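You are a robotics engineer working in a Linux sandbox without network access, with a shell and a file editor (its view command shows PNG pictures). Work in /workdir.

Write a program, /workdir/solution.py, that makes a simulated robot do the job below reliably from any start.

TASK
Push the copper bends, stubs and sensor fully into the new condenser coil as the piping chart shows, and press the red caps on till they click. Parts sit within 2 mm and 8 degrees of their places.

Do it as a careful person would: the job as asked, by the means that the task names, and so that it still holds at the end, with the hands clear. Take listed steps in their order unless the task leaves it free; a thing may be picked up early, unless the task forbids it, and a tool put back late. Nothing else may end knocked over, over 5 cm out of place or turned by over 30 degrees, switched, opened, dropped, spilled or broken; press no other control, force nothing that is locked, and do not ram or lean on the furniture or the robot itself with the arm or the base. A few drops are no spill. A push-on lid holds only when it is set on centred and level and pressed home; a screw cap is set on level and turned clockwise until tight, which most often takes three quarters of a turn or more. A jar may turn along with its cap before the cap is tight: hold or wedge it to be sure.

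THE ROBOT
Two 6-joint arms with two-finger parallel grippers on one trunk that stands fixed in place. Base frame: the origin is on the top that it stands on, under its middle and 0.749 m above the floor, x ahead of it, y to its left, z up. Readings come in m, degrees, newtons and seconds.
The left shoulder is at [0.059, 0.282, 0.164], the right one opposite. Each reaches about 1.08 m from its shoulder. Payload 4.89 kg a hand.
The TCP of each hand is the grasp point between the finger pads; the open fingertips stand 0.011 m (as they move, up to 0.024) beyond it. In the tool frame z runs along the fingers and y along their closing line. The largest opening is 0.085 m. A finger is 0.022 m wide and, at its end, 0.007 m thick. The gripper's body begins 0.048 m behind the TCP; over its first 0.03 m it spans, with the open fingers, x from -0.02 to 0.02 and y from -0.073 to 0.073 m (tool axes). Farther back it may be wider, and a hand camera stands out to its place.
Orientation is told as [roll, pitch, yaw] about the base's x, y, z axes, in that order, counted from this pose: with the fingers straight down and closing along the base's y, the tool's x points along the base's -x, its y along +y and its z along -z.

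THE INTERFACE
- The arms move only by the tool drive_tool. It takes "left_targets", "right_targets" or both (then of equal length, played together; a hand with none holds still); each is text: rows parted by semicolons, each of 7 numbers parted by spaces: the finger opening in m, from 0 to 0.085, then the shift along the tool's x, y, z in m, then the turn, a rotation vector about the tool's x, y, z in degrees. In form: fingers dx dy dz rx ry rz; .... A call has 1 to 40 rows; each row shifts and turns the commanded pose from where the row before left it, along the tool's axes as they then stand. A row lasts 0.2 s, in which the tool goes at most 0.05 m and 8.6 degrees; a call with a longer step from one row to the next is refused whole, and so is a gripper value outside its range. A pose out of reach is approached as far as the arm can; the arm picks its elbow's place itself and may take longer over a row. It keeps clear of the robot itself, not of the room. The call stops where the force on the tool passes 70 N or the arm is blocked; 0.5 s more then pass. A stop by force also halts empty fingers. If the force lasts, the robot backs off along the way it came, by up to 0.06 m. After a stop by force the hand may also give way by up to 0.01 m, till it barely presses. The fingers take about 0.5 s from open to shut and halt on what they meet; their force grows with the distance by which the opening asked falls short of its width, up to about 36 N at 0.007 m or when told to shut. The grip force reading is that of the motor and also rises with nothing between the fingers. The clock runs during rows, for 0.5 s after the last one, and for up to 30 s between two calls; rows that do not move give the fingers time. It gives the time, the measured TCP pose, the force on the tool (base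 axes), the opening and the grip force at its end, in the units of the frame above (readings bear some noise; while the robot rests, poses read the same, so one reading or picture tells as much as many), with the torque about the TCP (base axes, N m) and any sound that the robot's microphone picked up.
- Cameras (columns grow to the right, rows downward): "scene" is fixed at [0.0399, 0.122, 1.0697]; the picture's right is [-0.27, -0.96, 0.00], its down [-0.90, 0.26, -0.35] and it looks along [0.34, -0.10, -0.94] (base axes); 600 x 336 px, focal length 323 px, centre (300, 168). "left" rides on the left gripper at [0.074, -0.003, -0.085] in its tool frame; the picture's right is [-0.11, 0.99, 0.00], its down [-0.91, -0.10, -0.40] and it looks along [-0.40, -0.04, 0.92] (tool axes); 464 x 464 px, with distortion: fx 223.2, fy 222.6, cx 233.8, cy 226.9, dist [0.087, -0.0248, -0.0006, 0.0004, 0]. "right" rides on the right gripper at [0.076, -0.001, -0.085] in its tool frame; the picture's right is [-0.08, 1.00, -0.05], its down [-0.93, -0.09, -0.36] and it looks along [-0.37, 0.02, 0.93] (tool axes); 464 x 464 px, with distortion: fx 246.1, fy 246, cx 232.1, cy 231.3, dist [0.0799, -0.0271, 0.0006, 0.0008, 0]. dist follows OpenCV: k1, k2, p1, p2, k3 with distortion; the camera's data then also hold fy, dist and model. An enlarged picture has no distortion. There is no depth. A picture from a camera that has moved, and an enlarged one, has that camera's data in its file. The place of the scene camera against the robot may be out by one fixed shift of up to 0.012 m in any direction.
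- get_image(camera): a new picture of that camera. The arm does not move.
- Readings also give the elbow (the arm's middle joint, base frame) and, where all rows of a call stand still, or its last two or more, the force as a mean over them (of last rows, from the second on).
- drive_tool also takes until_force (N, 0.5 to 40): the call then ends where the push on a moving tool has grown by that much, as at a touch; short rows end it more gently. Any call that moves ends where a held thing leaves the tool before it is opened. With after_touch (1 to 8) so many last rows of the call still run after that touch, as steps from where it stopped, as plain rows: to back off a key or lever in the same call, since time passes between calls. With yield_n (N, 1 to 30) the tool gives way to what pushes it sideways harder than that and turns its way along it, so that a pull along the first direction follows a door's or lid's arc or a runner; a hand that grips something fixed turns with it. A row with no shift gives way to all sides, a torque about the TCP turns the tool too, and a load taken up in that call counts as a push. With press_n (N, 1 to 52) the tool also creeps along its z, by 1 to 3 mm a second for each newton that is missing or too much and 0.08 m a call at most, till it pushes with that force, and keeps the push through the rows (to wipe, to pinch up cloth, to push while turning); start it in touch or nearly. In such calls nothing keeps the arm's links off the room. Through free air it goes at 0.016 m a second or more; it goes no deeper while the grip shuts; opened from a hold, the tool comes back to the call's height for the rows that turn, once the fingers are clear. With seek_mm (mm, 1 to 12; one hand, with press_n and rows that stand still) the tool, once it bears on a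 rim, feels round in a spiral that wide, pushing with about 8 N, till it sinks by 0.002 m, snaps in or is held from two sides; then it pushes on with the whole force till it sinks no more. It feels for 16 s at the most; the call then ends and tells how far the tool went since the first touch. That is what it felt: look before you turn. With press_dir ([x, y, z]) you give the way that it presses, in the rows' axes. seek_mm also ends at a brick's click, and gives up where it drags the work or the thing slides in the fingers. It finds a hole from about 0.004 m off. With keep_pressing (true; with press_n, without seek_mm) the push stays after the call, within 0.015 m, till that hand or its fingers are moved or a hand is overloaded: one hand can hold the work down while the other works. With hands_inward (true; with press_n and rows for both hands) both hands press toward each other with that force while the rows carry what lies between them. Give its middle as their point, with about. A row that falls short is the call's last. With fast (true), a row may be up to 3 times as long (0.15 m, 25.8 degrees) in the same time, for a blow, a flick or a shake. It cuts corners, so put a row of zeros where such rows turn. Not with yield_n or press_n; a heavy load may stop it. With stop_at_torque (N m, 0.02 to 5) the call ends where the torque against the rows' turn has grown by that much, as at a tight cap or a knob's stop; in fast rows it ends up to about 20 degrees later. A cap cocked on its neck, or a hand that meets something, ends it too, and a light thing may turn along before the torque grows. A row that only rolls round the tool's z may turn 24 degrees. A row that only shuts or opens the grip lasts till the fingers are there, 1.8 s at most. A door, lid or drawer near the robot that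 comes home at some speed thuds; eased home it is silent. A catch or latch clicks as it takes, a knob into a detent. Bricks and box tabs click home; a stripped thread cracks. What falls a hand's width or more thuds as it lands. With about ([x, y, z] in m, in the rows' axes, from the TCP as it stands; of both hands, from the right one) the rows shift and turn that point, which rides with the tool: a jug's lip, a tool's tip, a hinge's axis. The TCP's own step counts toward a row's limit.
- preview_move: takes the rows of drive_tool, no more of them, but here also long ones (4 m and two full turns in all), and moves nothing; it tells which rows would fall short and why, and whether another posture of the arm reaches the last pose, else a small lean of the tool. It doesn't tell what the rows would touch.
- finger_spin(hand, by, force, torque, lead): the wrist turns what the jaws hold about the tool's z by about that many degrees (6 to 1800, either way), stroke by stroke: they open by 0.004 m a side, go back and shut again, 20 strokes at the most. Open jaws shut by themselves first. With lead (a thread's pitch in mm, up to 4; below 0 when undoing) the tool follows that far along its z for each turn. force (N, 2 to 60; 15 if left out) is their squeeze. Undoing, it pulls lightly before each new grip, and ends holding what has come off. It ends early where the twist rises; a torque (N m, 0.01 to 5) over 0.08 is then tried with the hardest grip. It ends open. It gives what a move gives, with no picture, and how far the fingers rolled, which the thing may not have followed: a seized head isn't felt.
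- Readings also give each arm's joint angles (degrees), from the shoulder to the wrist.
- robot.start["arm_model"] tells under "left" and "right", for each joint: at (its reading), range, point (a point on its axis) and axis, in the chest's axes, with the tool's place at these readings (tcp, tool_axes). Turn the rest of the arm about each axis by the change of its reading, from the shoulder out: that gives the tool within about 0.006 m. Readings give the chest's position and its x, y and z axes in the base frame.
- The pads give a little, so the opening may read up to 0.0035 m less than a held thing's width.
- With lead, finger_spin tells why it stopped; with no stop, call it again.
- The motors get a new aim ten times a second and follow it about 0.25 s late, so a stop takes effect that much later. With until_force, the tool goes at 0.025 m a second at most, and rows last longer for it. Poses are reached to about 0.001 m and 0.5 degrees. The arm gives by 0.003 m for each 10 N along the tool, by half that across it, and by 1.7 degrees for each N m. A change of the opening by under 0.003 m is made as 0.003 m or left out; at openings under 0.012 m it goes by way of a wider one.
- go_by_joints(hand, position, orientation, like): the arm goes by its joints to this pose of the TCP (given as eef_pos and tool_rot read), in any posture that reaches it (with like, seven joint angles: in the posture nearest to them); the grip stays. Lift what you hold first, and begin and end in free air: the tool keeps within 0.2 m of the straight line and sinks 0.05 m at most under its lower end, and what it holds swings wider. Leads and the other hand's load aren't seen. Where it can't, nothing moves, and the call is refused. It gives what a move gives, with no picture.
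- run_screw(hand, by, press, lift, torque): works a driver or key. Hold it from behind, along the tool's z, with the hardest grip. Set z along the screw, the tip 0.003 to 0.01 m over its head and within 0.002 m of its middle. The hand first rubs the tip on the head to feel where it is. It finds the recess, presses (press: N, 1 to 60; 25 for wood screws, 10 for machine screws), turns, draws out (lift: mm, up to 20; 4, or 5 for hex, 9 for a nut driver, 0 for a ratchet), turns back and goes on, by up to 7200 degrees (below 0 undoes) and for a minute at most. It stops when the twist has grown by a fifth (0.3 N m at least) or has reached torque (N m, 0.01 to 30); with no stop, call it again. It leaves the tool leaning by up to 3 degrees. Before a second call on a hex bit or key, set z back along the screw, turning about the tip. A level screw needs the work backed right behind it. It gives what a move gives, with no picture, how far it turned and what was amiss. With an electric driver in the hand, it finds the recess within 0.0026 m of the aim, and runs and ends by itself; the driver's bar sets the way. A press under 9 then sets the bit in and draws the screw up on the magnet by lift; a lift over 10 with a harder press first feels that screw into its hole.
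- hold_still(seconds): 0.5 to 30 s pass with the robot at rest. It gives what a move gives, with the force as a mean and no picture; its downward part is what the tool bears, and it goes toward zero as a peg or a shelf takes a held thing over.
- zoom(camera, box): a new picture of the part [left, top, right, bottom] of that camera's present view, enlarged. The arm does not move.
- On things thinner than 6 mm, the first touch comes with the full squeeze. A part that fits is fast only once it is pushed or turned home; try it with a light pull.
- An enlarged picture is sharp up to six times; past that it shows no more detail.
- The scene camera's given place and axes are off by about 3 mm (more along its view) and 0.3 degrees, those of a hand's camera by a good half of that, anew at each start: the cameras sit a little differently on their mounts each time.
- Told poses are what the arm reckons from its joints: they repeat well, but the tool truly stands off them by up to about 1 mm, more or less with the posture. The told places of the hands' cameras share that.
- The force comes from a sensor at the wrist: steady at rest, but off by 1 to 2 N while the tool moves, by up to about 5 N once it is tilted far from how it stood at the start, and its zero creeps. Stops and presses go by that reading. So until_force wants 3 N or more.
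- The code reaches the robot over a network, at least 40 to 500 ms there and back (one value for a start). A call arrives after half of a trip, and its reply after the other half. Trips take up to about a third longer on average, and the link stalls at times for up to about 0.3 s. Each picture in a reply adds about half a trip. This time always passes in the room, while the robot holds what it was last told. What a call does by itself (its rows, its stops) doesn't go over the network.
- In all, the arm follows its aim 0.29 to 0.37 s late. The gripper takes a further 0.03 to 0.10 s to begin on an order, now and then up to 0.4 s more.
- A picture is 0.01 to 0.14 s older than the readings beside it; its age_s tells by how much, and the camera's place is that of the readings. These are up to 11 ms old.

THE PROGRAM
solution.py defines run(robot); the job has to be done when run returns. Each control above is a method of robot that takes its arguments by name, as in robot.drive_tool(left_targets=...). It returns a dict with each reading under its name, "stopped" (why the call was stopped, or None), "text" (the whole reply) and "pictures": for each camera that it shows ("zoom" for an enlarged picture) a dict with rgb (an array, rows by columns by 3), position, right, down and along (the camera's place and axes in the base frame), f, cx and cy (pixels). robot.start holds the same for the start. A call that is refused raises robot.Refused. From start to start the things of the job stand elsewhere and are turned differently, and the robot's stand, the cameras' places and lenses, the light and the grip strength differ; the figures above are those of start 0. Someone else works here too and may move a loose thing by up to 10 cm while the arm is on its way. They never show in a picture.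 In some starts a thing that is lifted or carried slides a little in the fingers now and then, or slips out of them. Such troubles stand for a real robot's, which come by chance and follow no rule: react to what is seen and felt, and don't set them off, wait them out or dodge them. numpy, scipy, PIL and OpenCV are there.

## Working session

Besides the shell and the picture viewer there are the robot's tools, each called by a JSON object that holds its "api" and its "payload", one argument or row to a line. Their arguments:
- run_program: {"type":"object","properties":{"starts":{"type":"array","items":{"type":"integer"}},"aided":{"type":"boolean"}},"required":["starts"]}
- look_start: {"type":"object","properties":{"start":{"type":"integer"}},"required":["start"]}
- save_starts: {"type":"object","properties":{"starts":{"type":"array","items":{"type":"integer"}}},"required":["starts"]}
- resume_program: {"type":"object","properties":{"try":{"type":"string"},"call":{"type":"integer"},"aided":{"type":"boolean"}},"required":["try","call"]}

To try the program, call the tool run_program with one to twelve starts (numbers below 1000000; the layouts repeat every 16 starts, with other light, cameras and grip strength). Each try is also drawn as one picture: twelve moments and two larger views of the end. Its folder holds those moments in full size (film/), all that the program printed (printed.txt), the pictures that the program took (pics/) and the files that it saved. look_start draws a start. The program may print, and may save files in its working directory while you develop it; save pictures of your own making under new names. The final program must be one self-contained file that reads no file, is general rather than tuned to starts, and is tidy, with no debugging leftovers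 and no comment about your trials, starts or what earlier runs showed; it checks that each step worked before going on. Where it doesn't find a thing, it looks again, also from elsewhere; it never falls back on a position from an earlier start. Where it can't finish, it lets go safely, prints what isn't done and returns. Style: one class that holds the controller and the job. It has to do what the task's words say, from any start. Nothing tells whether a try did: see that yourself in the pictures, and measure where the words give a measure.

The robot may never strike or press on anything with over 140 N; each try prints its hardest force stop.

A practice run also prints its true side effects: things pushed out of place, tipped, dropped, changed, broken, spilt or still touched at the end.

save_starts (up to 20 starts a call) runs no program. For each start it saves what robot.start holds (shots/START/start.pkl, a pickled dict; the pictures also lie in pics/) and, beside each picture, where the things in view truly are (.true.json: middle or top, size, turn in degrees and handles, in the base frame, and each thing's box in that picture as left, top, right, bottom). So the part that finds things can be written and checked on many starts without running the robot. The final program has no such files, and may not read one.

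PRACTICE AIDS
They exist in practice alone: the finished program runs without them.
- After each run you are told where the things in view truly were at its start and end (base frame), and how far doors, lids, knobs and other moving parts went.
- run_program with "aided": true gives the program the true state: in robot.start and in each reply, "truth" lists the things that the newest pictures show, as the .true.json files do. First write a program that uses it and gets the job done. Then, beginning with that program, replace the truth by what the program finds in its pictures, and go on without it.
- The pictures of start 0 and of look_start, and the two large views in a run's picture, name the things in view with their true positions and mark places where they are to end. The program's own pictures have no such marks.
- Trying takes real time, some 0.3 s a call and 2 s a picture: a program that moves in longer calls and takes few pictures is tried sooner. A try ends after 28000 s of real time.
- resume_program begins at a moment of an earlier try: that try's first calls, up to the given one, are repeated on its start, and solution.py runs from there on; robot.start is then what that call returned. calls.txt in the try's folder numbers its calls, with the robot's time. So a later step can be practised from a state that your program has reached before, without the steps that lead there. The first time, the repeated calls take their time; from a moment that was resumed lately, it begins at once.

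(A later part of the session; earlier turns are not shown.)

```bash
cd /workdir/dev; cmp main.py ../solution.py && echo same; grep -v '^    S ' ../runs/061_start122/log.txt | cut -c1-260 | sed -n 74,150p; grep -m3 'sensor' ../runs/061_start122/log.txt
```

```text
same
survey 90 call 1062 cpu 5.5
HANDLE cap [ 480.2 -193.9    3.5] call 1062 t 2029.9 cpu 34
  fit 91 2 q 0.92 cap at [ 479.9 -193.6    4.8] tilt 179.2
  DRAG left tooltilt 7 [-38.6 -10.4   0. ] call 1066
  feel [-0.1  0.9  4.8] [0.2, 1.0, 0.0]
HANDLE cap [ 452.8 -200.8    4.8] call 1075 t 2095.4 cpu 63
  fit 92 2 q 0.91 cap at [ 484.7 -197.2    4.8] tilt 178.3
  DRAG left tooltilt 2 [-40.   0.   0.] call 1080
  feel [-0.3 -0.4 -0.2] [0.8, 0.5, -0.6]
HANDLE cap [ 456.7 -197.2    4.8] call 1094 t 2170.8 cpu 93
  fit 93 2 q 0.00 cap at [ 447.7 -206.2    4. ] tilt 90.0
  fit 94 3 q 0.00 sensor at [ 465.3 -205.8   13. ] tilt 36.2
SETBACK the cap is gone on a closer look call 1101 t 2193.2 ['handle', 'handle', 'examine']
survey 96 call 1127 cpu 7.3
HANDLE cap [479.9 -98.6   3.5] call 1127 t 2235.1 cpu 113
  fit 97 2 q 0.91 cap at [479.2 -98.7   4.8] tilt 179.4
  pick right w 17.8 cost 11.2 tooltilt 30 room 4.6 q [ 38.  27. 113. 137. 119.  99.] call 1131
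  picked 17.3 t 2272.9
  held 98 q 0.87 foot moved [0.2 0.3 0.8] [ 0.1 -0.1 -0.1] cap at [ 448.  -190.9  210.3] tilt 150.1
  SETDOWN [ 519.3 -529.     4. ] lying call 1142
  feel [-0.4  0.3  5.2] [-1.0, 2.4, -5.6]
HANDLE cap [ 519.3 -520.6    4. ] call 1147 t 2293.7 cpu 127
  fit 99 2 q 0.92 cap at [ 519.2 -521.9    4. ] tilt 87.3
  fit 100 3 q 0.94 cap at [ 519.1 -521.8    4.1] tilt 87.6
  pick right w 17.8 cost 2.4 tooltilt 43 room 6.8 q [ -8.  26. 130. 165. 132.  78.] call 1153
  picked 18.0 t 2316.6
  held 101 q 0.78 foot moved [-0.4 -0.1 -0.8] [-0.2 -2.2 -0.2] cap at [ 440.2 -195.9  215.5] tilt 47.1
  OFFSET (0, 0)
  insert back 2 tooltilt 47 room 4.3 call 1163
  feel [-0.7  0.1  2.4] [-3.1, 0.8, -3.7]
   NOTE call 1172 t 2342.0 ['heard: snap']
  press cap right from [0.9 0.2 1.8] to [ 0.4 -0.4  0.1] [-3.6, 0.5, 48.2] click
END 17
    S 0.50 sensor at [382.2 449.3   0.7] tilt 90.0
    S 0.58 sensor at [ 546.4 -366.4    0.7] tilt 90.0 ERR [ 0.4 -0.4 -0.3] truetilt 90
    S 0.51 sensor at [382.2 447.8   4.7] tilt 90.0
```

```bash
cd /workdir/runs; grep STOP 050_start122/log.txt 055_start122/log.txt 058_start122/log.txt 060_start122/log.txt 061_start122/log.txt | cut -c1-200; grep -v 'drive_tool$\|zoom$\|get_image$' 061_start122/calls.txt | cut -c1-200 | head -40
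```

```text
050_start122/log.txt:   STOP call 191 stopped in row 3 (right hand): it sank and bears again, or is held from two sides; the commanded pose is now the measured one
050_start122/log.txt:   STOP call 559 stopped in row 5 (right hand): the held thing left the tool; the commanded pose is now the measured one
060_start122/log.txt:   STOP call 687 stopped in row 18 (right hand): the held thing left the tool; the commanded pose is now the measured one
060_start122/log.txt:   STOP call 769 stopped in row 3 (right hand): the held thing left the tool; the commanded pose is now the measured one
061_start122/log.txt:   STOP call 1037 stopped in row 9 (right hand): the held thing left the tool; the commanded pose is now the measured one
560 1057.0 s hold_still
633 1209.8 s hold_still
862 1639.1 s hold_still
```

```bash
cd /workdir/dev; awk 'length>110' main.py; python3 -m pyflakes main.py 2>/dev/null; cp main.py main_v16.py; cp main.py ../solution.py; time timeout 560 python3 sim.py 0 16 2>&1 | tail -20 | cut -c1-200
```

```text
3: home 17 y -0.16 t 863 cpu 17 drops 0 downs 0
4: home 17 y -0.01 t 907 cpu 52 drops 0 downs 2
     slow short 18s
6: home 17 y -0.04 t 845 cpu 17 drops 0 downs 0
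5: home 17 y -0.10 t 919 cpu 85 drops 0 downs 2
     slow short 22s
     slow short 16s
8: home 17 y -0.06 t 848 cpu 16 drops 0 downs 0
9: home 17 y -0.15 t 847 cpu 17 drops 0 downs 0
7: home 17 y -0.09 t 923 cpu 53 drops 0 downs 2
     slow short 20s
11: home 17 y -0.28 t 878 cpu 18 drops 0 downs 0
12: home 17 y -0.07 t 844 cpu 16 drops 0 downs 0
10: home 17 y -0.15 t 911 cpu 60 drops 0 downs 2
     slow short 22s
14: home 17 y -0.16 t 831 cpu 18 drops 0 downs 0
     survey views 10
13: home 17 y -0.06 t 915 cpu 46 drops 0 downs 2
     slow short 16s
15: home 17 y 0.01 t 828 cpu 16 drops 0 downs 0
real	4m9.900s
user	6m34.032s
sys	1m29.308s
```

```bash
cd /workdir/dev; cmp main_v16.py ../solution.py && echo same; ls ../runs | tail -2
```

```text
same
060_start122
061_start122
```

{"api": "run_program", "payload": {
  "starts": [131,132,133,134,135,136,137,138,139,140,141,142],
  "aided": false
}}

```text
start 131: the program ran to its end; ended at 1271 s after 582 calls; force stops 0; side effects: none; picture: runs/062_start131/film.png
truly, at the start (base frame, m): short return bend middle [0.457, 0.25, 0.012], turned -68.0 degrees; short return bend middle [0.247, -0.001, 0.012], turned -75.0 degrees; short return bend middle [0.429, -0.023, 0.012], turned -111.0 degrees; short return bend middle [0.563, 0.105, 0.012], turned -26.0 degrees; short return bend middle [0.238, -0.089, 0.012], turned -62.0 degrees; short return bend middle [0.424, -0.199, 0.012], turned -122.0 degrees; short return bend middle [0.441, -0.297, 0.012], turned -159.0 degrees; short return bend middle [0.563, -0.503, 0.012], turned -155.0 degrees; tall crossover bend middle [0.403, 0.142, 0.029], turned -95.0 degrees; necked liquid stub middle [0.32, 0.241, 0.016], turned 140.0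 degrees; collared gas stub middle [0.44, -0.127, 0.019], turned -156.0 degrees; tall crossover bend middle [0.352, -0.466, 0.029], turned -95.0 degrees; necked liquid stub middle [0.201, -0.256, 0.016], turned 70.0 degrees; collared gas stub middle [0.238, -0.299, 0.019], turned -110.0 degrees; blue coil sensor middle [0.496, -0.091, 0.014], turned -180.0 degrees; red dust cap middle [0.504, 0.046, 0.002], turned -63.0 degrees
truly, at the end (base frame, m): short return bend middle [0.347, 0.014, 0.1], turned -35.0 degrees; short return bend middle [0.33, -0.024, 0.1], turned 85.0 degrees; short return bend middle [0.339, -0.08, 0.1], turned 145.0 degrees; short return bend middle [0.318, -0.331, 0.1], turned -35.0 degrees; short return bend middle [0.335, -0.127, 0.1], turned 25.0 degrees; short return bend middle [0.33, -0.19, 0.1], turned -155.0 degrees; short return bend middle [0.326, -0.237, 0.1], turned 145.0 degrees; short return bend middle [0.335, -0.293, 0.1], turned -95.0 degrees; tall crossover bend middle [0.34, -0.08, 0.108], turned -125.0 degrees; necked liquid stub middle [0.347, -0.152, 0.104], turned 70.0 degrees; collared gas stub middle [0.308, -0.291, 0.106], turned -161.0 degrees; tall crossover bend middle [0.326, -0.237, 0.108], turned -125.0 degrees; necked liquid stub middle [0.319, -0.165, 0.104], turned 105.0 degrees; red dust cap middle [0.358, -0.026, 0.128], turned -68.0 degrees; red dust cap middle [0.308, -0.291, 0.128], turned -173.0 degrees; brown test plug middle [0.404, 0.503, 0.0], turned 97.0 degrees
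All parts are pressed home.

start 132: the program ran to its end; ended at 1213 s after 605 calls; force stops 0; side effects: none; picture: runs/062_start132/film.png
truly, at the start (base frame, m): short return bend middle [0.34, 0.39, 0.012], turned 124.0 degrees; short return bend middle [0.217, 0.176, -0.001], turned 99.0 degrees; short return bend middle [0.221, 0.237, 0.012], turned -62.0 degrees; short return bend middle [0.395, 0.061, 0.012], turned -9.0 degrees; short return bend middle [0.409, -0.035, 0.012], turned 88.0 degrees; short return bend middle [0.399, -0.414, 0.012], turned -131.0 degrees; short return bend middle [0.357, -0.024, 0.012], turned -75.0 degrees; short return bend middle [0.139, -0.291, 0.012], turned -130.0 degrees; tall crossover bend middle [0.355, 0.285, 0.027], turned -95.0 degrees; necked liquid stub middle [0.226, 0.408, 0.015], turned 118.0 degrees; collared gas stub middle [0.445, 0.127, 0.018], turned -36.0 degrees; tall crossover bend middle [0.304, -0.323, 0.027], turned -95.0 degrees; necked liquid stub middle [0.238, -0.443, 0.015], turned -111.0 degrees; collared gas stub middle [0.187, -0.049, 0.018], turned -29.0 degrees; red dust cap middle [0.359, -0.172, 0.002], turned -64.0 degrees; red dust cap middle [0.45, -0.245, 0.002], turned -27.0 degrees
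truly, at the end (base frame, m): short return bend middle [0.301, 0.149, 0.095], turned 145.0 degrees; short return bend middle [0.281, -0.09, 0.095], turned -35.0 degrees; short return bend middle [0.293, 0.06, 0.095], turned -35.0 degrees; short return bend middle [0.285, 0.113, 0.095], turned 85.0 degrees; short return bend middle [0.284, -0.045, 0.095], turned 25.0 degrees; short return bend middle [0.289, -0.144, 0.095], turned -95.0 degrees; short return bend middle [0.289, 0.015, 0.095], turned -155.0 degrees; short return bend middle [0.273, -0.18, 0.095], turned 145.0 degrees; tall crossover bend middle [0.293, 0.06, 0.103], turned -125.0 degrees; necked liquid stub middle [0.3, -0.009, 0.098], turned 145.0 degrees; collared gas stub middle [0.31, 0.111, 0.101], turned -38.0 degrees; tall crossover bend middle [0.281, -0.09, 0.103], turned -125.0 degrees; necked liquid stub middle [0.273, -0.022, 0.098], turned -172.0 degrees; red dust cap middle [0.31, 0.111, 0.122], turned 154.0 degrees; red dust cap middle [0.263, -0.141, 0.122], turned -29.0 degrees; brown test plug middle [0.359, 0.644, 0.0], turned 115.0 degrees
All parts are pressed home.

start 133: the program ran to its end; ended at 1323 s after 625 calls; force stops 0; side effects: none; picture: runs/062_start133/film.png
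truly, at the start (base frame, m): short return bend middle [0.461, 0.008, 0.019], turned -64.0 degrees; short return bend middle [0.358, 0.323, 0.019], turned -152.0 degrees; short return bend middle [0.188, -0.043, 0.019], turned 149.0 degrees; short return bend middle [0.45, -0.103, 0.019], turned 99.0 degrees; short return bend middle [0.406, -0.178, 0.019], turned -131.0 degrees; short return bend middle [0.46, -0.357, 0.019], turned -128.0 degrees; short return bend middle [0.222, -0.145, 0.006], turned -69.0 degrees; short return bend middle [0.178, -0.323, 0.019], turned 78.0 degrees; tall crossover bend middle [0.37, 0.217, 0.035], turned -92.0 degrees; necked liquid stub middle [0.239, 0.282, 0.022], turned 9.0 degrees; collared gas stub middle [0.276, 0.072, 0.033], turned 10.0 degrees; tall crossover bend middle [0.341, -0.387, 0.035], turned -94.0 degrees; collared gas stub middle [0.289, -0.527, 0.025], turned 110.0 degrees; red dust cap middle [0.252, -0.033, 0.009], turned 0.0 degrees; red dust cap middle [0.259, -0.314, 0.009], turned 152.0 degrees; piping chart middle [0.585, -0.189, 0.123], turned -92.0 degrees
truly, at the end (base frame, m): short return bend middle [0.319, 0.073, 0.105], turned -33.0 degrees; short return bend middle [0.304, 0.035, 0.105], turned -93.0 degrees; short return bend middle [0.302, -0.269, 0.105], turned 147.0 degrees; short return bend middle [0.312, -0.067, 0.105], turned -153.0 degrees; short return bend middle [0.307, -0.176, 0.105], turned 147.0 degrees; short return bend middle [0.318, -0.231, 0.105], turned -93.0 degrees; short return bend middle [0.315, -0.02, 0.105], turned -33.0 degrees; short return bend middle [0.309, -0.129, 0.105], turned 27.0 degrees; tall crossover bend middle [0.315, -0.02, 0.114], turned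 -123.0 degrees; necked liquid stub middle [0.325, -0.091, 0.109], turned 24.0 degrees; tall crossover bend middle [0.307, -0.176, 0.114], turned -123.0 degrees; necked liquid stub middle [0.297, -0.105, 0.109], turned 17.0 degrees; collared gas stub middle [0.291, -0.23, 0.112], turned 107.0 degrees; red dust cap middle [0.331, 0.034, 0.133], turned -4.0 degrees; red dust cap middle [0.291, -0.23, 0.133], turned 43.0 degrees; brown test plug middle [0.384, 0.542, 0.007], turned 43.0 degrees
All parts are pressed home.

start 134: the program ran to its end; ended at 1103 s after 603 calls; force stops 1, the hardest at 70 N; side effects: none; picture: runs/062_start134/film.png
truly, at the start (base frame, m): short return bend middle [0.233, 0.184, 0.011], turned -9.0 degrees; short return bend middle [0.392, 0.039, 0.016], turned 5.0 degrees; short return bend middle [0.467, 0.147, 0.011], turned -46.0 degrees; short return bend middle [0.372, 0.373, 0.011], turned -131.0 degrees; short return bend middle [0.194, -0.246, 0.011], turned 135.0 degrees; short return bend middle [0.173, -0.29, 0.011], turned -171.0 degrees; short return bend middle [0.42, -0.464, 0.011], turned -21.0 degrees; short return bend middle [0.268, -0.454, 0.011], turned 66.0 degrees; tall crossover bend middle [0.402, 0.258, 0.027], turned -97.0 degrees; necked liquid stub middle [0.581, 0.222, 0.015], turned -174.0 degrees; collared gas stub middle [0.511, 0.304, 0.018], turned -23.0 degrees; tall crossover bend middle [0.33, -0.347, 0.027], turned -97.0 degrees; necked liquid stub middle [0.214, -0.102, 0.015], turned 40.0 degrees; collared gas stub middle [0.4, -0.186, 0.018], turned -5.0 degrees; blue coil sensor middle [0.438, 0.0, 0.013], turned 82.0 degrees; red dust cap middle [0.259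, 0.144, 0.002], turned -154.0 degrees
truly, at the end (base frame, m): short return bend middle [0.325, 0.09, 0.096], turned 83.0 degrees; short return bend middle [0.327, -0.009, 0.096], turned 23.0 degrees; short return bend middle [0.332, 0.036, 0.096], turned -37.0 degrees; short return bend middle [0.343, 0.126, 0.096], turned 143.0 degrees; short return bend middle [0.303, -0.205, 0.096], turned 143.0 degrees; short return bend middle [0.314, -0.115, 0.096], turned 143.0 degrees; short return bend middle [0.321, -0.169, 0.096], turned 83.0 degrees; short return bend middle [0.319, -0.07, 0.096], turned 23.0 degrees; tall crossover bend middle [0.332, 0.036, 0.104], turned -127.0 degrees; necked liquid stub middle [0.337, -0.033, 0.099], turned -145.0 degrees; collared gas stub middle [0.351, 0.087, 0.102], turned -29.0 degrees; tall crossover bend middle [0.314, -0.115, 0.104], turned -127.0 degrees; necked liquid stub middle [0.309, -0.045, 0.099], turned -29.0 degrees; collared gas stub middle [0.295, -0.166, 0.102], turned -13.0 degrees; blue coil sensor middle [0.282, -0.034, 0.084], turned 74.0 degrees; red dust cap middle [0.351, 0.087, 0.123], turned -162.0 degrees
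All parts are pressed home.

start 135: the program ran to its end; ended at 1183 s after 626 calls; force stops 0; side effects: none; picture: runs/062_start135/film.png
truly, at the start (base frame, m): short return bend middle [0.554, 0.252, 0.016], turned -22.0 degrees; short return bend middle [0.246, 0.168, 0.016], turned 103.0 degrees; short return bend middle [0.25, -0.021, 0.016], turned 36.0 degrees; short return bend middle [0.272, -0.513, 0.016], turned -47.0 degrees; short return bend middle [0.409, -0.196, 0.004], turned -47.0 degrees; short return bend middle [0.419, -0.298, 0.016], turned -13.0 degrees; short return bend middle [0.499, -0.454, 0.016], turned 145.0 degrees; tall crossover bend middle [0.403, 0.209, 0.031], turned -94.0 degrees; necked liquid stub middle [0.454, 0.071, 0.019], turned -156.0 degrees; collared gas stub middle [0.248, 0.041, 0.022], turned -107.0 degrees; tall crossover bend middle [0.364, -0.4, 0.031], turned -94.0 degrees; necked liquid stub middle [0.422, -0.129, 0.019], turned 55.0 degrees; collared gas stub middle [0.254, -0.207, 0.022], turned 167.0 degrees; blue coil sensor middle [0.43, -0.013, 0.018], turned 110.0 degrees; red dust cap middle [0.484, 0.116, 0.006], turned -25.0 degrees; red dust cap middle [0.208, -0.158, 0.006], turned 126.0 degrees
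truly, at the end (base frame, m): short return bend middle [0.351, 0.071, 0.099], turned 146.0 degrees; short return bend middle [0.336, 0.035, 0.099], turned 86.0 degrees; short return bend middle [0.345, -0.018, 0.099], turned 146.0 degrees; short return bend middle [0.33, -0.256, 0.099], turned -34.0 degrees; short return bend middle [0.345, -0.22, 0.099], turned 86.0 degrees; short return bend middle [0.342, -0.063, 0.099], turned -154.0 degrees; short return bend middle [0.338, -0.123, 0.099], turned 26.0 degrees; short return bend middle [0.336, -0.167, 0.099], turned 146.0 degrees; tall crossover bend middle [0.345, -0.018, 0.107], turned -124.0 degrees; necked liquid stub middle [0.354, -0.086, 0.102], turned -134.0 degrees; collared gas stub middle [0.362, 0.033, 0.105], turned -106.0 degrees; tall crossover bend middle [0.336, -0.167, 0.107], turned -124.0 degrees; necked liquid stub middle [0.327, -0.099, 0.102], turned 5.0 degrees; collared gas stub middle [0.32, -0.219, 0.105], turned -108.0 degrees; blue coil sensor middle [0.3, -0.091, 0.088], turned 74.0 degrees; red dust cap middle [0.362, 0.033, 0.126], turned -15.0 degrees
All parts are pressed home.

start 136: the program ran to its end; ended at 1086 s after 578 calls; force stops 0; side effects: none; picture: runs/062_start136/film.png
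truly, at the start (base frame, m): short return bend middle [0.603, 0.191, 0.018], turned 136.0 degrees; short return bend middle [0.438, -0.114, 0.018], turned -90.0 degrees; short return bend middle [0.518, 0.232, 0.018], turned 101.0 degrees; short return bend middle [0.276, -0.482, 0.018], turned -87.0 degrees; short return bend middle [0.323, -0.477, 0.018], turned -35.0 degrees; short return bend middle [0.498, -0.395, 0.018], turned -130.0 degrees; short return bend middle [0.409, -0.483, 0.018], turned 66.0 degrees; tall crossover bend middle [0.405, 0.241, 0.034], turned -93.0 degrees; necked liquid stub middle [0.433, -0.045, 0.021], turned -62.0 degrees; collared gas stub middle [0.471, -0.141, 0.024], turned -110.0 degrees; tall crossover bend middle [0.371, -0.368, 0.034], turned -93.0 degrees; necked liquid stub middle [0.479, -0.243, 0.021], turned -125.0 degrees; collared gas stub middle [0.418, -0.226, 0.024], turned -65.0 degrees; blue coil sensor middle [0.25, 0.016, 0.02], turned 58.0 degrees; red dust cap middle [0.571, 0.309, 0.008], turned -55.0 degrees; red dust cap middle [0.439, 0.017, 0.008], turned -71.0 degrees
truly, at the end (base frame, m): short return bend middle [0.348, 0.017, 0.105], turned 147.0 degrees; short return bend middle [0.334, -0.232, 0.105], turned -33.0 degrees; short return bend middle [0.338, 0.073, 0.105], turned -93.0 degrees; short return bend middle [0.354, 0.111, 0.105], turned 147.0 degrees; short return bend middle [0.339, -0.139, 0.105], turned -33.0 degrees; short return bend middle [0.342, -0.092, 0.105], turned 27.0 degrees; short return bend middle [0.345, -0.03, 0.105], turned -153.0 degrees; short return bend middle [0.35, -0.194, 0.105], turned 87.0 degrees; tall crossover bend middle [0.348, 0.017, 0.113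], turned -123.0 degrees; necked liquid stub middle [0.33, -0.068, 0.108], turned -128.0 degrees; collared gas stub middle [0.365, 0.071, 0.111], turned -113.0 degrees; tall crossover bend middle [0.339, -0.139, 0.113], turned -123.0 degrees; necked liquid stub middle [0.358, -0.054, 0.108], turned -101.0 degrees; collared gas stub middle [0.323, -0.193, 0.111], turned -70.0 degrees; blue coil sensor middle [0.302, -0.059, 0.093], turned 57.0 degrees; red dust cap middle [0.365, 0.071, 0.133], turned -64.0 degrees
All parts are pressed home.

start 137: the program ran to its end; ended at 1262 s after 611 calls; force stops 0; side effects: none; picture: runs/062_start137/film.png
truly, at the start (base frame, m): short return bend middle [0.469, -0.039, 0.015], turned -47.0 degrees; short return bend middle [0.66, 0.095, 0.015], turned 73.0 degrees; short return bend middle [0.205, -0.071, 0.015], turned 167.0 degrees; short return bend middle [0.307, 0.266, 0.015], turned -135.0 degrees; short return bend middle [0.456, -0.253, 0.015], turned -35.0 degrees; short return bend middle [0.482, -0.311, 0.015], turned -10.0 degrees; short return bend middle [0.323, -0.557, 0.015], turned -3.0 degrees; short return bend middle [0.244, -0.293, 0.015], turned -158.0 degrees; tall crossover bend middle [0.415, 0.155, 0.031], turned -93.0 degrees; necked liquid stub middle [0.468, 0.223, 0.018], turned 7.0 degrees; collared gas stub middle [0.504, -0.112, 0.021], turned -179.0 degrees; tall crossover bend middle [0.381, -0.454, 0.031], turned -93.0 degrees; necked liquid stub middle [0.454, -0.178, 0.018], turned -93.0 degrees; collared gas stub middle [0.33, -0.448, 0.029], turned -17.0 degrees; blue coil sensor middle [0.413, -0.137, 0.017], turned 176.0 degrees; red dust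 cap middle [0.447, -0.099, 0.005], turned -128.0 degrees
truly, at the end (base frame, m): short return bend middle [0.345, -0.314, 0.1], turned -33.0 degrees; short return bend middle [0.356, -0.116, 0.1], turned 27.0 degrees; short return bend middle [0.348, -0.017, 0.1], turned -93.0 degrees; short return bend middle [0.364, 0.021, 0.1], turned 147.0 degrees; short return bend middle [0.359, -0.071, 0.1], turned -33.0 degrees; short return bend middle [0.35, -0.223, 0.1], turned -33.0 degrees; short return bend middle [0.361, -0.277, 0.1], turned 87.0 degrees; short return bend middle [0.353, -0.177, 0.1], turned -153.0 degrees; tall crossover bend middle [0.358, -0.071, 0.108], turned -123.0 degrees; necked liquid stub middle [0.368, -0.14, 0.103], turned -50.0 degrees; tall crossover bend middle [0.35, -0.223, 0.108], turned -123.0 degrees; necked liquid stub middle [0.341, -0.154, 0.103], turned -153.0 degrees; collared gas stub middle [0.334, -0.276, 0.106], turned -18.0 degrees; blue coil sensor middle [0.313, -0.145, 0.088], turned 159.0 degrees; red dust cap middle [0.375, -0.018, 0.127], turned 93.0 degrees; red dust cap middle [0.334, -0.276, 0.127], turned -177.0 degrees
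All parts are pressed home.

start 138: the program ran to its end; ended at 1484 s after 749 calls; force stops 0; side effects: none; picture: runs/062_start138/film.png
truly, at the start (base frame, m): short return bend middle [0.451, 0.28, 0.014], turned 93.0 degrees; short return bend middle [0.508, 0.159, 0.014], turned -53.0 degrees; short return bend middle [0.35, 0.272, 0.014], turned -65.0 degrees; short return bend middle [0.422, -0.036, 0.014], turned -13.0 degrees; short return bend middle [0.228, -0.192, 0.014], turned -154.0 degrees; short return bend middle [0.455, -0.209, 0.014], turned -118.0 degrees; short return bend middle [0.385, -0.295, 0.001], turned 84.0 degrees; short return bend middle [0.175, -0.539, 0.014], turned -141.0 degrees; tall crossover bend middle [0.394, 0.162, 0.03], turned -94.0 degrees; necked liquid stub middle [0.414, 0.256, 0.017], turned -122.0 degrees; collared gas stub middle [0.465, 0.03, 0.02], turned -80.0 degrees; tall crossover bend middle [0.348, -0.453, 0.03], turned -94.0 degrees; necked liquid stub middle [0.427, -0.28, 0.017], turned 42.0 degrees; collared gas stub middle [0.319, -0.572, 0.02], turned 23.0 degrees; blue coil sensor middle [0.225, -0.042, 0.016], turned 146.0 degrees; red dust cap middle [0.221, -0.271, 0.004], turned 121.0 degrees
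truly, at the end (base frame, m): short return bend middle [0.332, -0.068, 0.099], turned 146.0 degrees; short return bend middle [0.323, -0.014, 0.099], turned 86.0 degrees; short return bend middle [0.339, 0.024, 0.099], turned -34.0 degrees; short return bend middle [0.314, -0.314, 0.099], turned -34.0 degrees; short return bend middle [0.324, -0.176, 0.099], turned -154.0 degrees; short return bend middle [0.33, -0.277, 0.099], turned -94.0 degrees; short return bend middle [0.329, -0.115, 0.099], turned -154.0 degrees; short return bend middle [0.321, -0.222, 0.099], turned -34.0 degrees; tall crossover bend middle [0.332, -0.068, 0.107], turned -124.0 degrees; necked liquid stub middle [0.34, -0.139, 0.103], turned 173.0 degrees; collared gas stub middle [0.349, -0.016, 0.106], turned -83.0 degrees; tall crossover bend middle [0.321, -0.222, 0.107], turned -124.0 degrees; necked liquid stub middle [0.313, -0.152, 0.103], turned 70.0 degrees; collared gas stub middle [0.304, -0.274, 0.106], turned 109.0 degrees; blue coil sensor middle [0.285, -0.143, 0.088], turned 144.0 degrees; red dust cap middle [0.349, -0.016, 0.127], turned -156.0 degrees
Setback: the fingers missed the short bend
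Setback: the fingers missed the short bend
All parts are pressed home.

start 139: the program ran to its end; ended at 1363 s after 586 calls; force stops 0; side effects: none; picture: runs/062_start139/film.png
truly, at the start (base frame, m): short return bend middle [0.342, 0.142, 0.012], turned -9.0 degrees; short return bend middle [0.248, 0.151, 0.012], turned 155.0 degrees; short return bend middle [0.525, 0.02, 0.012], turned -163.0 degrees; short return bend middle [0.405, -0.197, 0.012], turned -6.0 degrees; short return bend middle [0.28, -0.729, 0.012], turned 39.0 degrees; short return bend middle [0.455, -0.404, 0.012], turned -104.0 degrees; short return bend middle [0.211, -0.334, 0.012], turned 104.0 degrees; short return bend middle [0.32, -0.507, 0.012], turned 155.0 degrees; tall crossover bend middle [0.383, 0.017, 0.028], turned -96.0 degrees; necked liquid stub middle [0.437, -0.101, 0.015], turned -61.0 degrees; collared gas stub middle [0.396, -0.245, 0.018], turned -148.0 degrees; tall crossover bend middle [0.324, -0.59, 0.028], turned -96.0 degrees; necked liquid stub middle [0.168, -0.672, 0.015], turned -171.0 degrees; blue coil sensor middle [0.386, -0.353, 0.014], turned -62.0 degrees; red dust cap middle [0.236, -0.148, 0.002], turned -50.0 degrees; red dust cap middle [0.378, -0.423, 0.002], turned -44.0 degrees
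truly, at the end (base frame, m): short return bend middle [0.326, -0.111, 0.099], turned -36.0 degrees; short return bend middle [0.309, -0.149, 0.099], turned -95.0 degrees; short return bend middle [0.292, -0.454, 0.099], turned 144.0 degrees; short return bend middle [0.312, -0.251, 0.099], turned -156.0 degrees; short return bend middle [0.31, -0.416, 0.099], turned 84.0 degrees; short return bend middle [0.306, -0.314, 0.099], turned -156.0 degrees; short return bend middle [0.317, -0.204, 0.099], turned 144.0 degrees; short return bend middle [0.301, -0.36, 0.099], turned 144.0 degrees; tall crossover bend middle [0.317, -0.205, 0.107], turned -126.0 degrees; necked liquid stub middle [0.295, -0.289, 0.102], turned -122.0 degrees; collared gas stub middle [0.336, -0.151, 0.105], turned 163.0 degrees; tall crossover bend middle [0.302, -0.361, 0.107], turned -126.0 degrees; necked liquid stub middle [0.324, -0.276, 0.102], turned -169.0 degrees; collared gas stub middle [0.283, -0.414, 0.105], turned -34.0 degrees; blue coil sensor middle [0.267, -0.278, 0.087], turned 160.0 degrees; red dust cap middle [0.336, -0.151, 0.127], turned -19.0 degrees
All parts are pressed home.

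start 140: the program ran to its end; ended at 1137 s after 580 calls; force stops 0; side effects: none; picture: runs/062_start140/film.png
truly, at the start (base frame, m): short return bend middle [0.248, 0.199, 0.009], turned -19.0 degrees; short return bend middle [0.315, 0.347, 0.009], turned 81.0 degrees; short return bend middle [0.255, 0.024, 0.009], turned -62.0 degrees; short return bend middle [0.415, -0.037, 0.009], turned -131.0 degrees; short return bend middle [0.237, -0.188, 0.009], turned 12.0 degrees; short return bend middle [0.212, -0.47, 0.009], turned 151.0 degrees; short return bend middle [0.203, -0.348, 0.009], turned -109.0 degrees; short return bend middle [0.389, -0.452, 0.009], turned 14.0 degrees; tall crossover bend middle [0.402, 0.235, 0.025], turned -94.0 degrees; collared gas stub middle [0.24, 0.081, 0.016], turned 20.0 degrees; tall crossover bend middle [0.36, -0.374, 0.025], turned -94.0 degrees; necked liquid stub middle [0.479, -0.303, 0.013], turned -103.0 degrees; collared gas stub middle [0.43, -0.258, 0.016], turned 112.0 degrees; blue coil sensor middle [0.417, 0.08, 0.011], turned 62.0 degrees; red dust cap middle [0.453, -0.1, 0.0], turned 22.0 degrees; red dust cap middle [0.435, -0.209, 0.0], turned -177.0 degrees
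truly, at the end (base frame, m): short return bend middle [0.333, 0.063, 0.093], turned 86.0 degrees; short return bend middle [0.348, 0.1, 0.093], turned -34.0 degrees; short return bend middle [0.343, 0.009, 0.093], turned -34.0 degrees; short return bend middle [0.326, -0.232, 0.093], turned 146.0 degrees; short return bend middle [0.339, -0.036, 0.093], turned 26.0 degrees; short return bend middle [0.335, -0.097, 0.093], turned -154.0 degrees; short return bend middle [0.332, -0.142, 0.093], turned 146.0 degrees; short return bend middle [0.342, -0.196, 0.093], turned 86.0 degrees; tall crossover bend middle [0.343, 0.009, 0.102], turned -124.0 degrees; necked liquid stub middle [0.351, -0.06, 0.097], turned 86.0 degrees; tall crossover bend middle [0.332, -0.142, 0.102], turned -124.0 degrees; blue coil sensor middle [0.297, -0.064, 0.082], turned 89.0 degrees; red dust cap middle [0.359, 0.061, 0.121], turned -117.0 degrees; red dust cap middle [0.316, -0.194, 0.121], turned 131.0 degrees; blue test plug middle [0.397, 0.569, -0.002], turned 78.0 degrees; yellow test plug middle [0.295, 0.531, -0.002], turned 35.0 degrees
All parts are pressed home.

start 141: the program ran to its end; ended at 1130 s after 604 calls; force stops 0; side effects: none; picture: runs/062_start141/film.png
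truly, at the start (base frame, m): short return bend middle [0.391, 0.364, 0.011], turned 37.0 degrees; short return bend middle [0.555, 0.224, 0.011], turned 68.0 degrees; short return bend middle [0.247, 0.111, -0.002], turned 92.0 degrees; short return bend middle [0.418, -0.03, 0.011], turned -42.0 degrees; short return bend middle [0.429, -0.099, 0.011], turned -66.0 degrees; short return bend middle [0.354, -0.474, 0.011], turned -9.0 degrees; short return bend middle [0.206, -0.314, 0.011], turned 21.0 degrees; short return bend middle [0.226, -0.136, 0.011], turned -30.0 degrees; tall crossover bend middle [0.355, 0.246, 0.027], turned -88.0 degrees; collared gas stub middle [0.522, 0.335, 0.017], turned 112.0 degrees; tall crossover bend middle [0.375, -0.364, 0.027], turned -88.0 degrees; necked liquid stub middle [0.419, -0.186, 0.014], turned -90.0 degrees; collared gas stub middle [0.54, -0.457, 0.017], turned -67.0 degrees; blue coil sensor middle [0.406, -0.157, 0.013], turned 74.0 degrees; red dust cap middle [0.43, 0.105, 0.001], turned -154.0 degrees; red dust cap middle [0.435, -0.242, 0.001], turned -168.0 degrees
truly, at the end (base frame, m): short return bend middle [0.318, 0.017, 0.097], turned -28.0 degrees; short return bend middle [0.315, 0.109, 0.097], turned -28.0 degrees; short return bend middle [0.304, 0.07, 0.097], turned -88.0 degrees; short return bend middle [0.326, -0.23, 0.097], turned -28.0 degrees; short return bend middle [0.32, -0.03, 0.097], turned 32.0 degrees; short return bend middle [0.339, -0.191, 0.097], turned -88.0 degrees; short return bend middle [0.323, -0.138, 0.097], turned 152.0 degrees; short return bend middle [0.322, -0.092, 0.097], turned 32.0 degrees; tall crossover bend middle [0.319, 0.017, 0.105], turned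 62.0 degrees; necked liquid stub middle [0.334, -0.052, 0.1], turned 28.0 degrees; collared gas stub middle [0.33, 0.071, 0.103], turned 70.0 degrees; tall crossover bend middle [0.323, -0.138, 0.105], turned 62.0 degrees; necked liquid stub middle [0.308, -0.069, 0.1], turned -73.0 degrees; collared gas stub middle [0.312, -0.192, 0.103], turned -67.0 degrees; red dust cap middle [0.33, 0.071, 0.124], turned -120.0 degrees; red dust cap middle [0.312, -0.192, 0.124], turned 174.0 degrees
All parts are pressed home.

start 142: the program ran to its end; ended at 1262 s after 564 calls; force stops 2, the hardest at 70 N; side effects: none; picture: runs/062_start142/film.png
truly, at the start (base frame, m): short return bend middle [0.387, 0.22, 0.016], turned 128.0 degrees; short return bend middle [0.423, 0.039, 0.016], turned 126.0 degrees; short return bend middle [0.358, -0.019, 0.016], turned -120.0 degrees; short return bend middle [0.398, -0.407, 0.016], turned -80.0 degrees; short return bend middle [0.443, -0.557, 0.016], turned -91.0 degrees; short return bend middle [0.384, -0.093, 0.016], turned 124.0 degrees; short return bend middle [0.289, -0.584, 0.016], turned 19.0 degrees; tall crossover bend middle [0.261, 0.145, 0.032], turned -87.0 degrees; necked liquid stub middle [0.395, 0.109, 0.019], turned -167.0 degrees; tall crossover bend middle [0.296, -0.464, 0.032], turned -87.0 degrees; necked liquid stub middle [0.329, -0.344, 0.019], turned -6.0 degrees; collared gas stub middle [0.279, -0.211, 0.03], turned 134.0 degrees; blue coil sensor middle [0.285, 0.039, 0.018], turned 121.0 degrees; red dust cap middle [0.335, -0.124, 0.005], turned -26.0 degrees; red dust cap middle [0.341, -0.183, 0.005], turned 14.0 degrees; piping chart middle [0.521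, -0.203, 0.126], turned -85.0 degrees
truly, at the end (base frame, m): short return bend middle [0.224, 0.01, 0.103], turned 153.0 degrees; short return bend middle [0.213, -0.029, 0.103], turned -86.0 degrees; short return bend middle [0.229, -0.083, 0.103], turned 153.0 degrees; short return bend middle [0.256, -0.294, 0.103], turned 93.0 degrees; short return bend middle [0.236, -0.193, 0.103], turned 33.0 degrees; short return bend middle [0.239, -0.24, 0.103], turned -27.0 degrees; short return bend middle [0.233, -0.13, 0.103], turned -146.0 degrees; short return bend middle [0.244, -0.334, 0.103], turned -27.0 degrees; tall crossover bend middle [0.23, -0.083, 0.111], turned 63.0 degrees; necked liquid stub middle [0.221, -0.17, 0.106], turned 136.0 degrees; collared gas stub middle [0.229, -0.296, 0.109], turned -102.0 degrees; tall crossover bend middle [0.239, -0.24, 0.111], turned 64.0 degrees; necked liquid stub middle [0.247, -0.153, 0.106], turned 27.0 degrees; collared gas stub middle [0.24, -0.028, 0.109], turned 140.0 degrees; blue coil sensor middle [0.192, -0.165, 0.091], turned 124.0 degrees; red dust cap middle [0.24, -0.028, 0.131], turned -80.0 degrees
All parts are pressed home.
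```

```bash
cd /workdir/dev; python3 - <<'E'
import cv2,glob,numpy as np
T=[]
for s in range(131,143):
    f=sorted(glob.glob(f'/workdir/runs/062_start{s}/film/*.png'))[-1]; im=cv2.imread(f)
    im=cv2.resize(im[170:340,200:560],None,fx=1.45,fy=1.45,interpolation=cv2.INTER_CUBIC); cv2.putText(im,str(s),(5,20),0,.7,(0,255,255),2); T.append(im)
cv2.imwrite('/workdir/pics/end62.png',np.vstack([np.hstack(T[i:i+3]) for i in range(0,12,3)]))
E
cat ../runs/062_start138/printed.txt; ls ../runs/062_start138/pics | grep png | tr '\n' ' ' | cut -c1-2600
```

```text
Setback: the fingers missed the short bend
Setback: the fingers missed the short bend
All parts are pressed home.
000_left.png 000_right.png 000_scene.png 005_right.png 007_right.png 009_zoom.png 012_zoom.png 013_right.png 015_zoom.png 016_right.png 019_zoom.png 021_zoom.png 024_zoom.png 040_zoom.png 043_zoom.png 044_left.png 046_zoom.png 047_left.png 050_zoom.png 052_zoom.png 055_zoom.png 071_left.png 073_left.png 076_left.png 078_left.png 080_left.png 083_left.png 085_left.png 089_right.png 091_right.png 093_right.png 096_right.png 098_right.png 100_right.png 103_zoom.png 105_zoom.png 109_zoom.png 117_zoom.png 119_zoom.png 137_zoom.png 140_zoom.png 143_zoom.png 149_zoom.png 151_zoom.png 173_zoom.png 175_zoom.png 179_zoom.png 187_zoom.png 189_zoom.png 208_zoom.png 210_zoom.png 214_zoom.png 219_zoom.png 222_zoom.png 240_zoom.png 242_zoom.png 245_zoom.png 251_zoom.png 253_zoom.png 270_zoom.png 272_zoom.png 276_zoom.png 281_zoom.png 283_zoom.png 301_zoom.png 303_zoom.png 306_zoom.png 310_zoom.png 315_zoom.png 317_zoom.png 325_zoom.png 327_zoom.png 329_zoom.png 333_zoom.png 340_right.png 342_right.png 344_right.png 346_right.png 348_right.png 350_right.png 353_left.png 355_left.png 357_left.png 359_left.png 361_left.png 363_left.png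 365_zoom.png 367_zoom.png 370_zoom.png 373_zoom.png 380_zoom.png 382_zoom.png 389_zoom.png 391_zoom.png 395_zoom.png 402_zoom.png 404_zoom.png 423_zoom.png 425_zoom.png 427_zoom.png 432_zoom.png 439_right.png 441_right.png 443_right.png 445_right.png 447_right.png 449_right.png 452_left.png 454_left.png 456_left.png 458_left.png 460_left.png 463_left.png 465_zoom.png 467_zoom.png 469_zoom.png 472_zoom.png 479_zoom.png 481_zoom.png 488_zoom.png 490_zoom.png 492_zoom.png 496_zoom.png 501_zoom.png 503_zoom.png 510_zoom.png 512_zoom.png 515_zoom.png 521_zoom.png 523_zoom.png 539_zoom.png 541_zoom.png 544_zoom.png 549_zoom.png 552_zoom.png 568_zoom.png 570_zoom.png 573_zoom.png 581_zoom.png 583_zoom.png 601_zoom.png 603_zoom.png 606_zoom.png 611_zoom.png 613_zoom.png 632_zoom.png 634_zoom.png 637_zoom.png 642_zoom.png 644_zoom.png 661_zoom.png 663_zoom.png 666_zoom.png 673_zoom.png 675_zoom.png 692_zoom.png 694_zoom.png 697_zoom.png 702_zoom.png 704_zoom.png 720_zoom.png 722_zoom.png 726_zoom.png 731_zoom.png 733_zoom.png 750_zoom.png 752_zoom.png 755_zoom.png 760_zoom.png 762_zoom.png 780_zoom.png 782_zoom.png 785_zoom.png 790_zoom.png 792_zoom.png 
```

View /workdir/pics/end62.png

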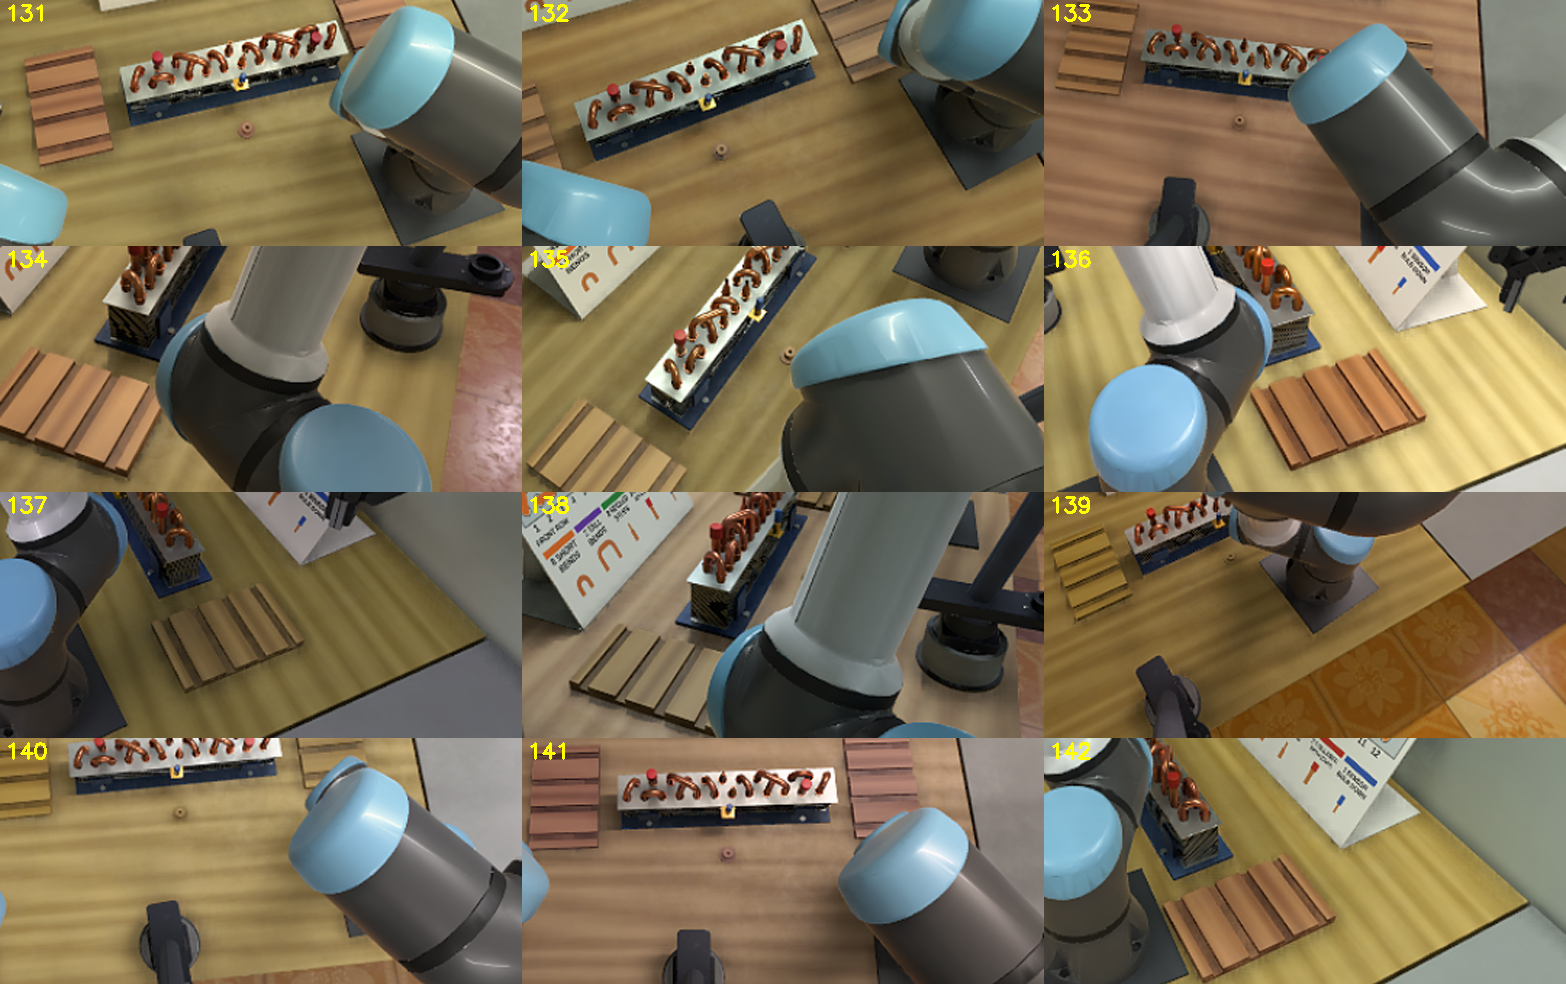

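```bash
cd /workdir/dev; python3 - <<'E'
import cv2,glob,numpy as np
T=[]
for s in (134,135,136,138,139,142):
    im=cv2.imread(sorted(glob.glob(f'/workdir/runs/062_start{s}/film/*.png'))[-1])
    im=cv2.resize(im[70:290,170:470],None,fx=1.7,fy=1.7,interpolation=cv2.INTER_CUBIC); cv2.putText(im,str(s),(5,20),0,.7,(0,255,255),2); T.append(im)
cv2.imwrite('/workdir/pics/end62b.png',np.vstack([np.hstack(T[i:i+3]) for i in range(0,6,3)]))
T=[]
for k in (325,329,333,365,370,373,423,427,432,465,469,472):
    im=cv2.resize(cv2.imread(f'/workdir/runs/062_start138/pics/{k}_zoom.png'),(240,240)); cv2.putText(im,str(k),(5,20),0,.6,(0,255,255),2); T.append(im)
cv2.imwrite('/workdir/pics/miss138.png',np.vstack([np.hstack(T[:6]),np.hstack(T[6:])]))
E
sed -n 285,305p ../runs/062_start138/calls.txt | tr '\n' ';'
```

```text
285 545.1 s zoom;286 548.6 s drive_tool;287 548.7 s zoom;288 559.4 s drive_tool;289 563.3 s drive_tool;290 563.4 s zoom;291 566.7 s drive_tool;292 568.8 s drive_tool;293 570.4 s drive_tool;294 573.2 s drive_tool;295 574.5 s drive_tool;296 578.4 s drive_tool;297 578.5 s get_image;298 580.5 s drive_tool;299 580.6 s get_image;300 582.5 s drive_tool;301 582.6 s get_image;302 584.9 s drive_tool;303 585.0 s get_image;304 587.3 s drive_tool;305 587.4 s get_image;
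```

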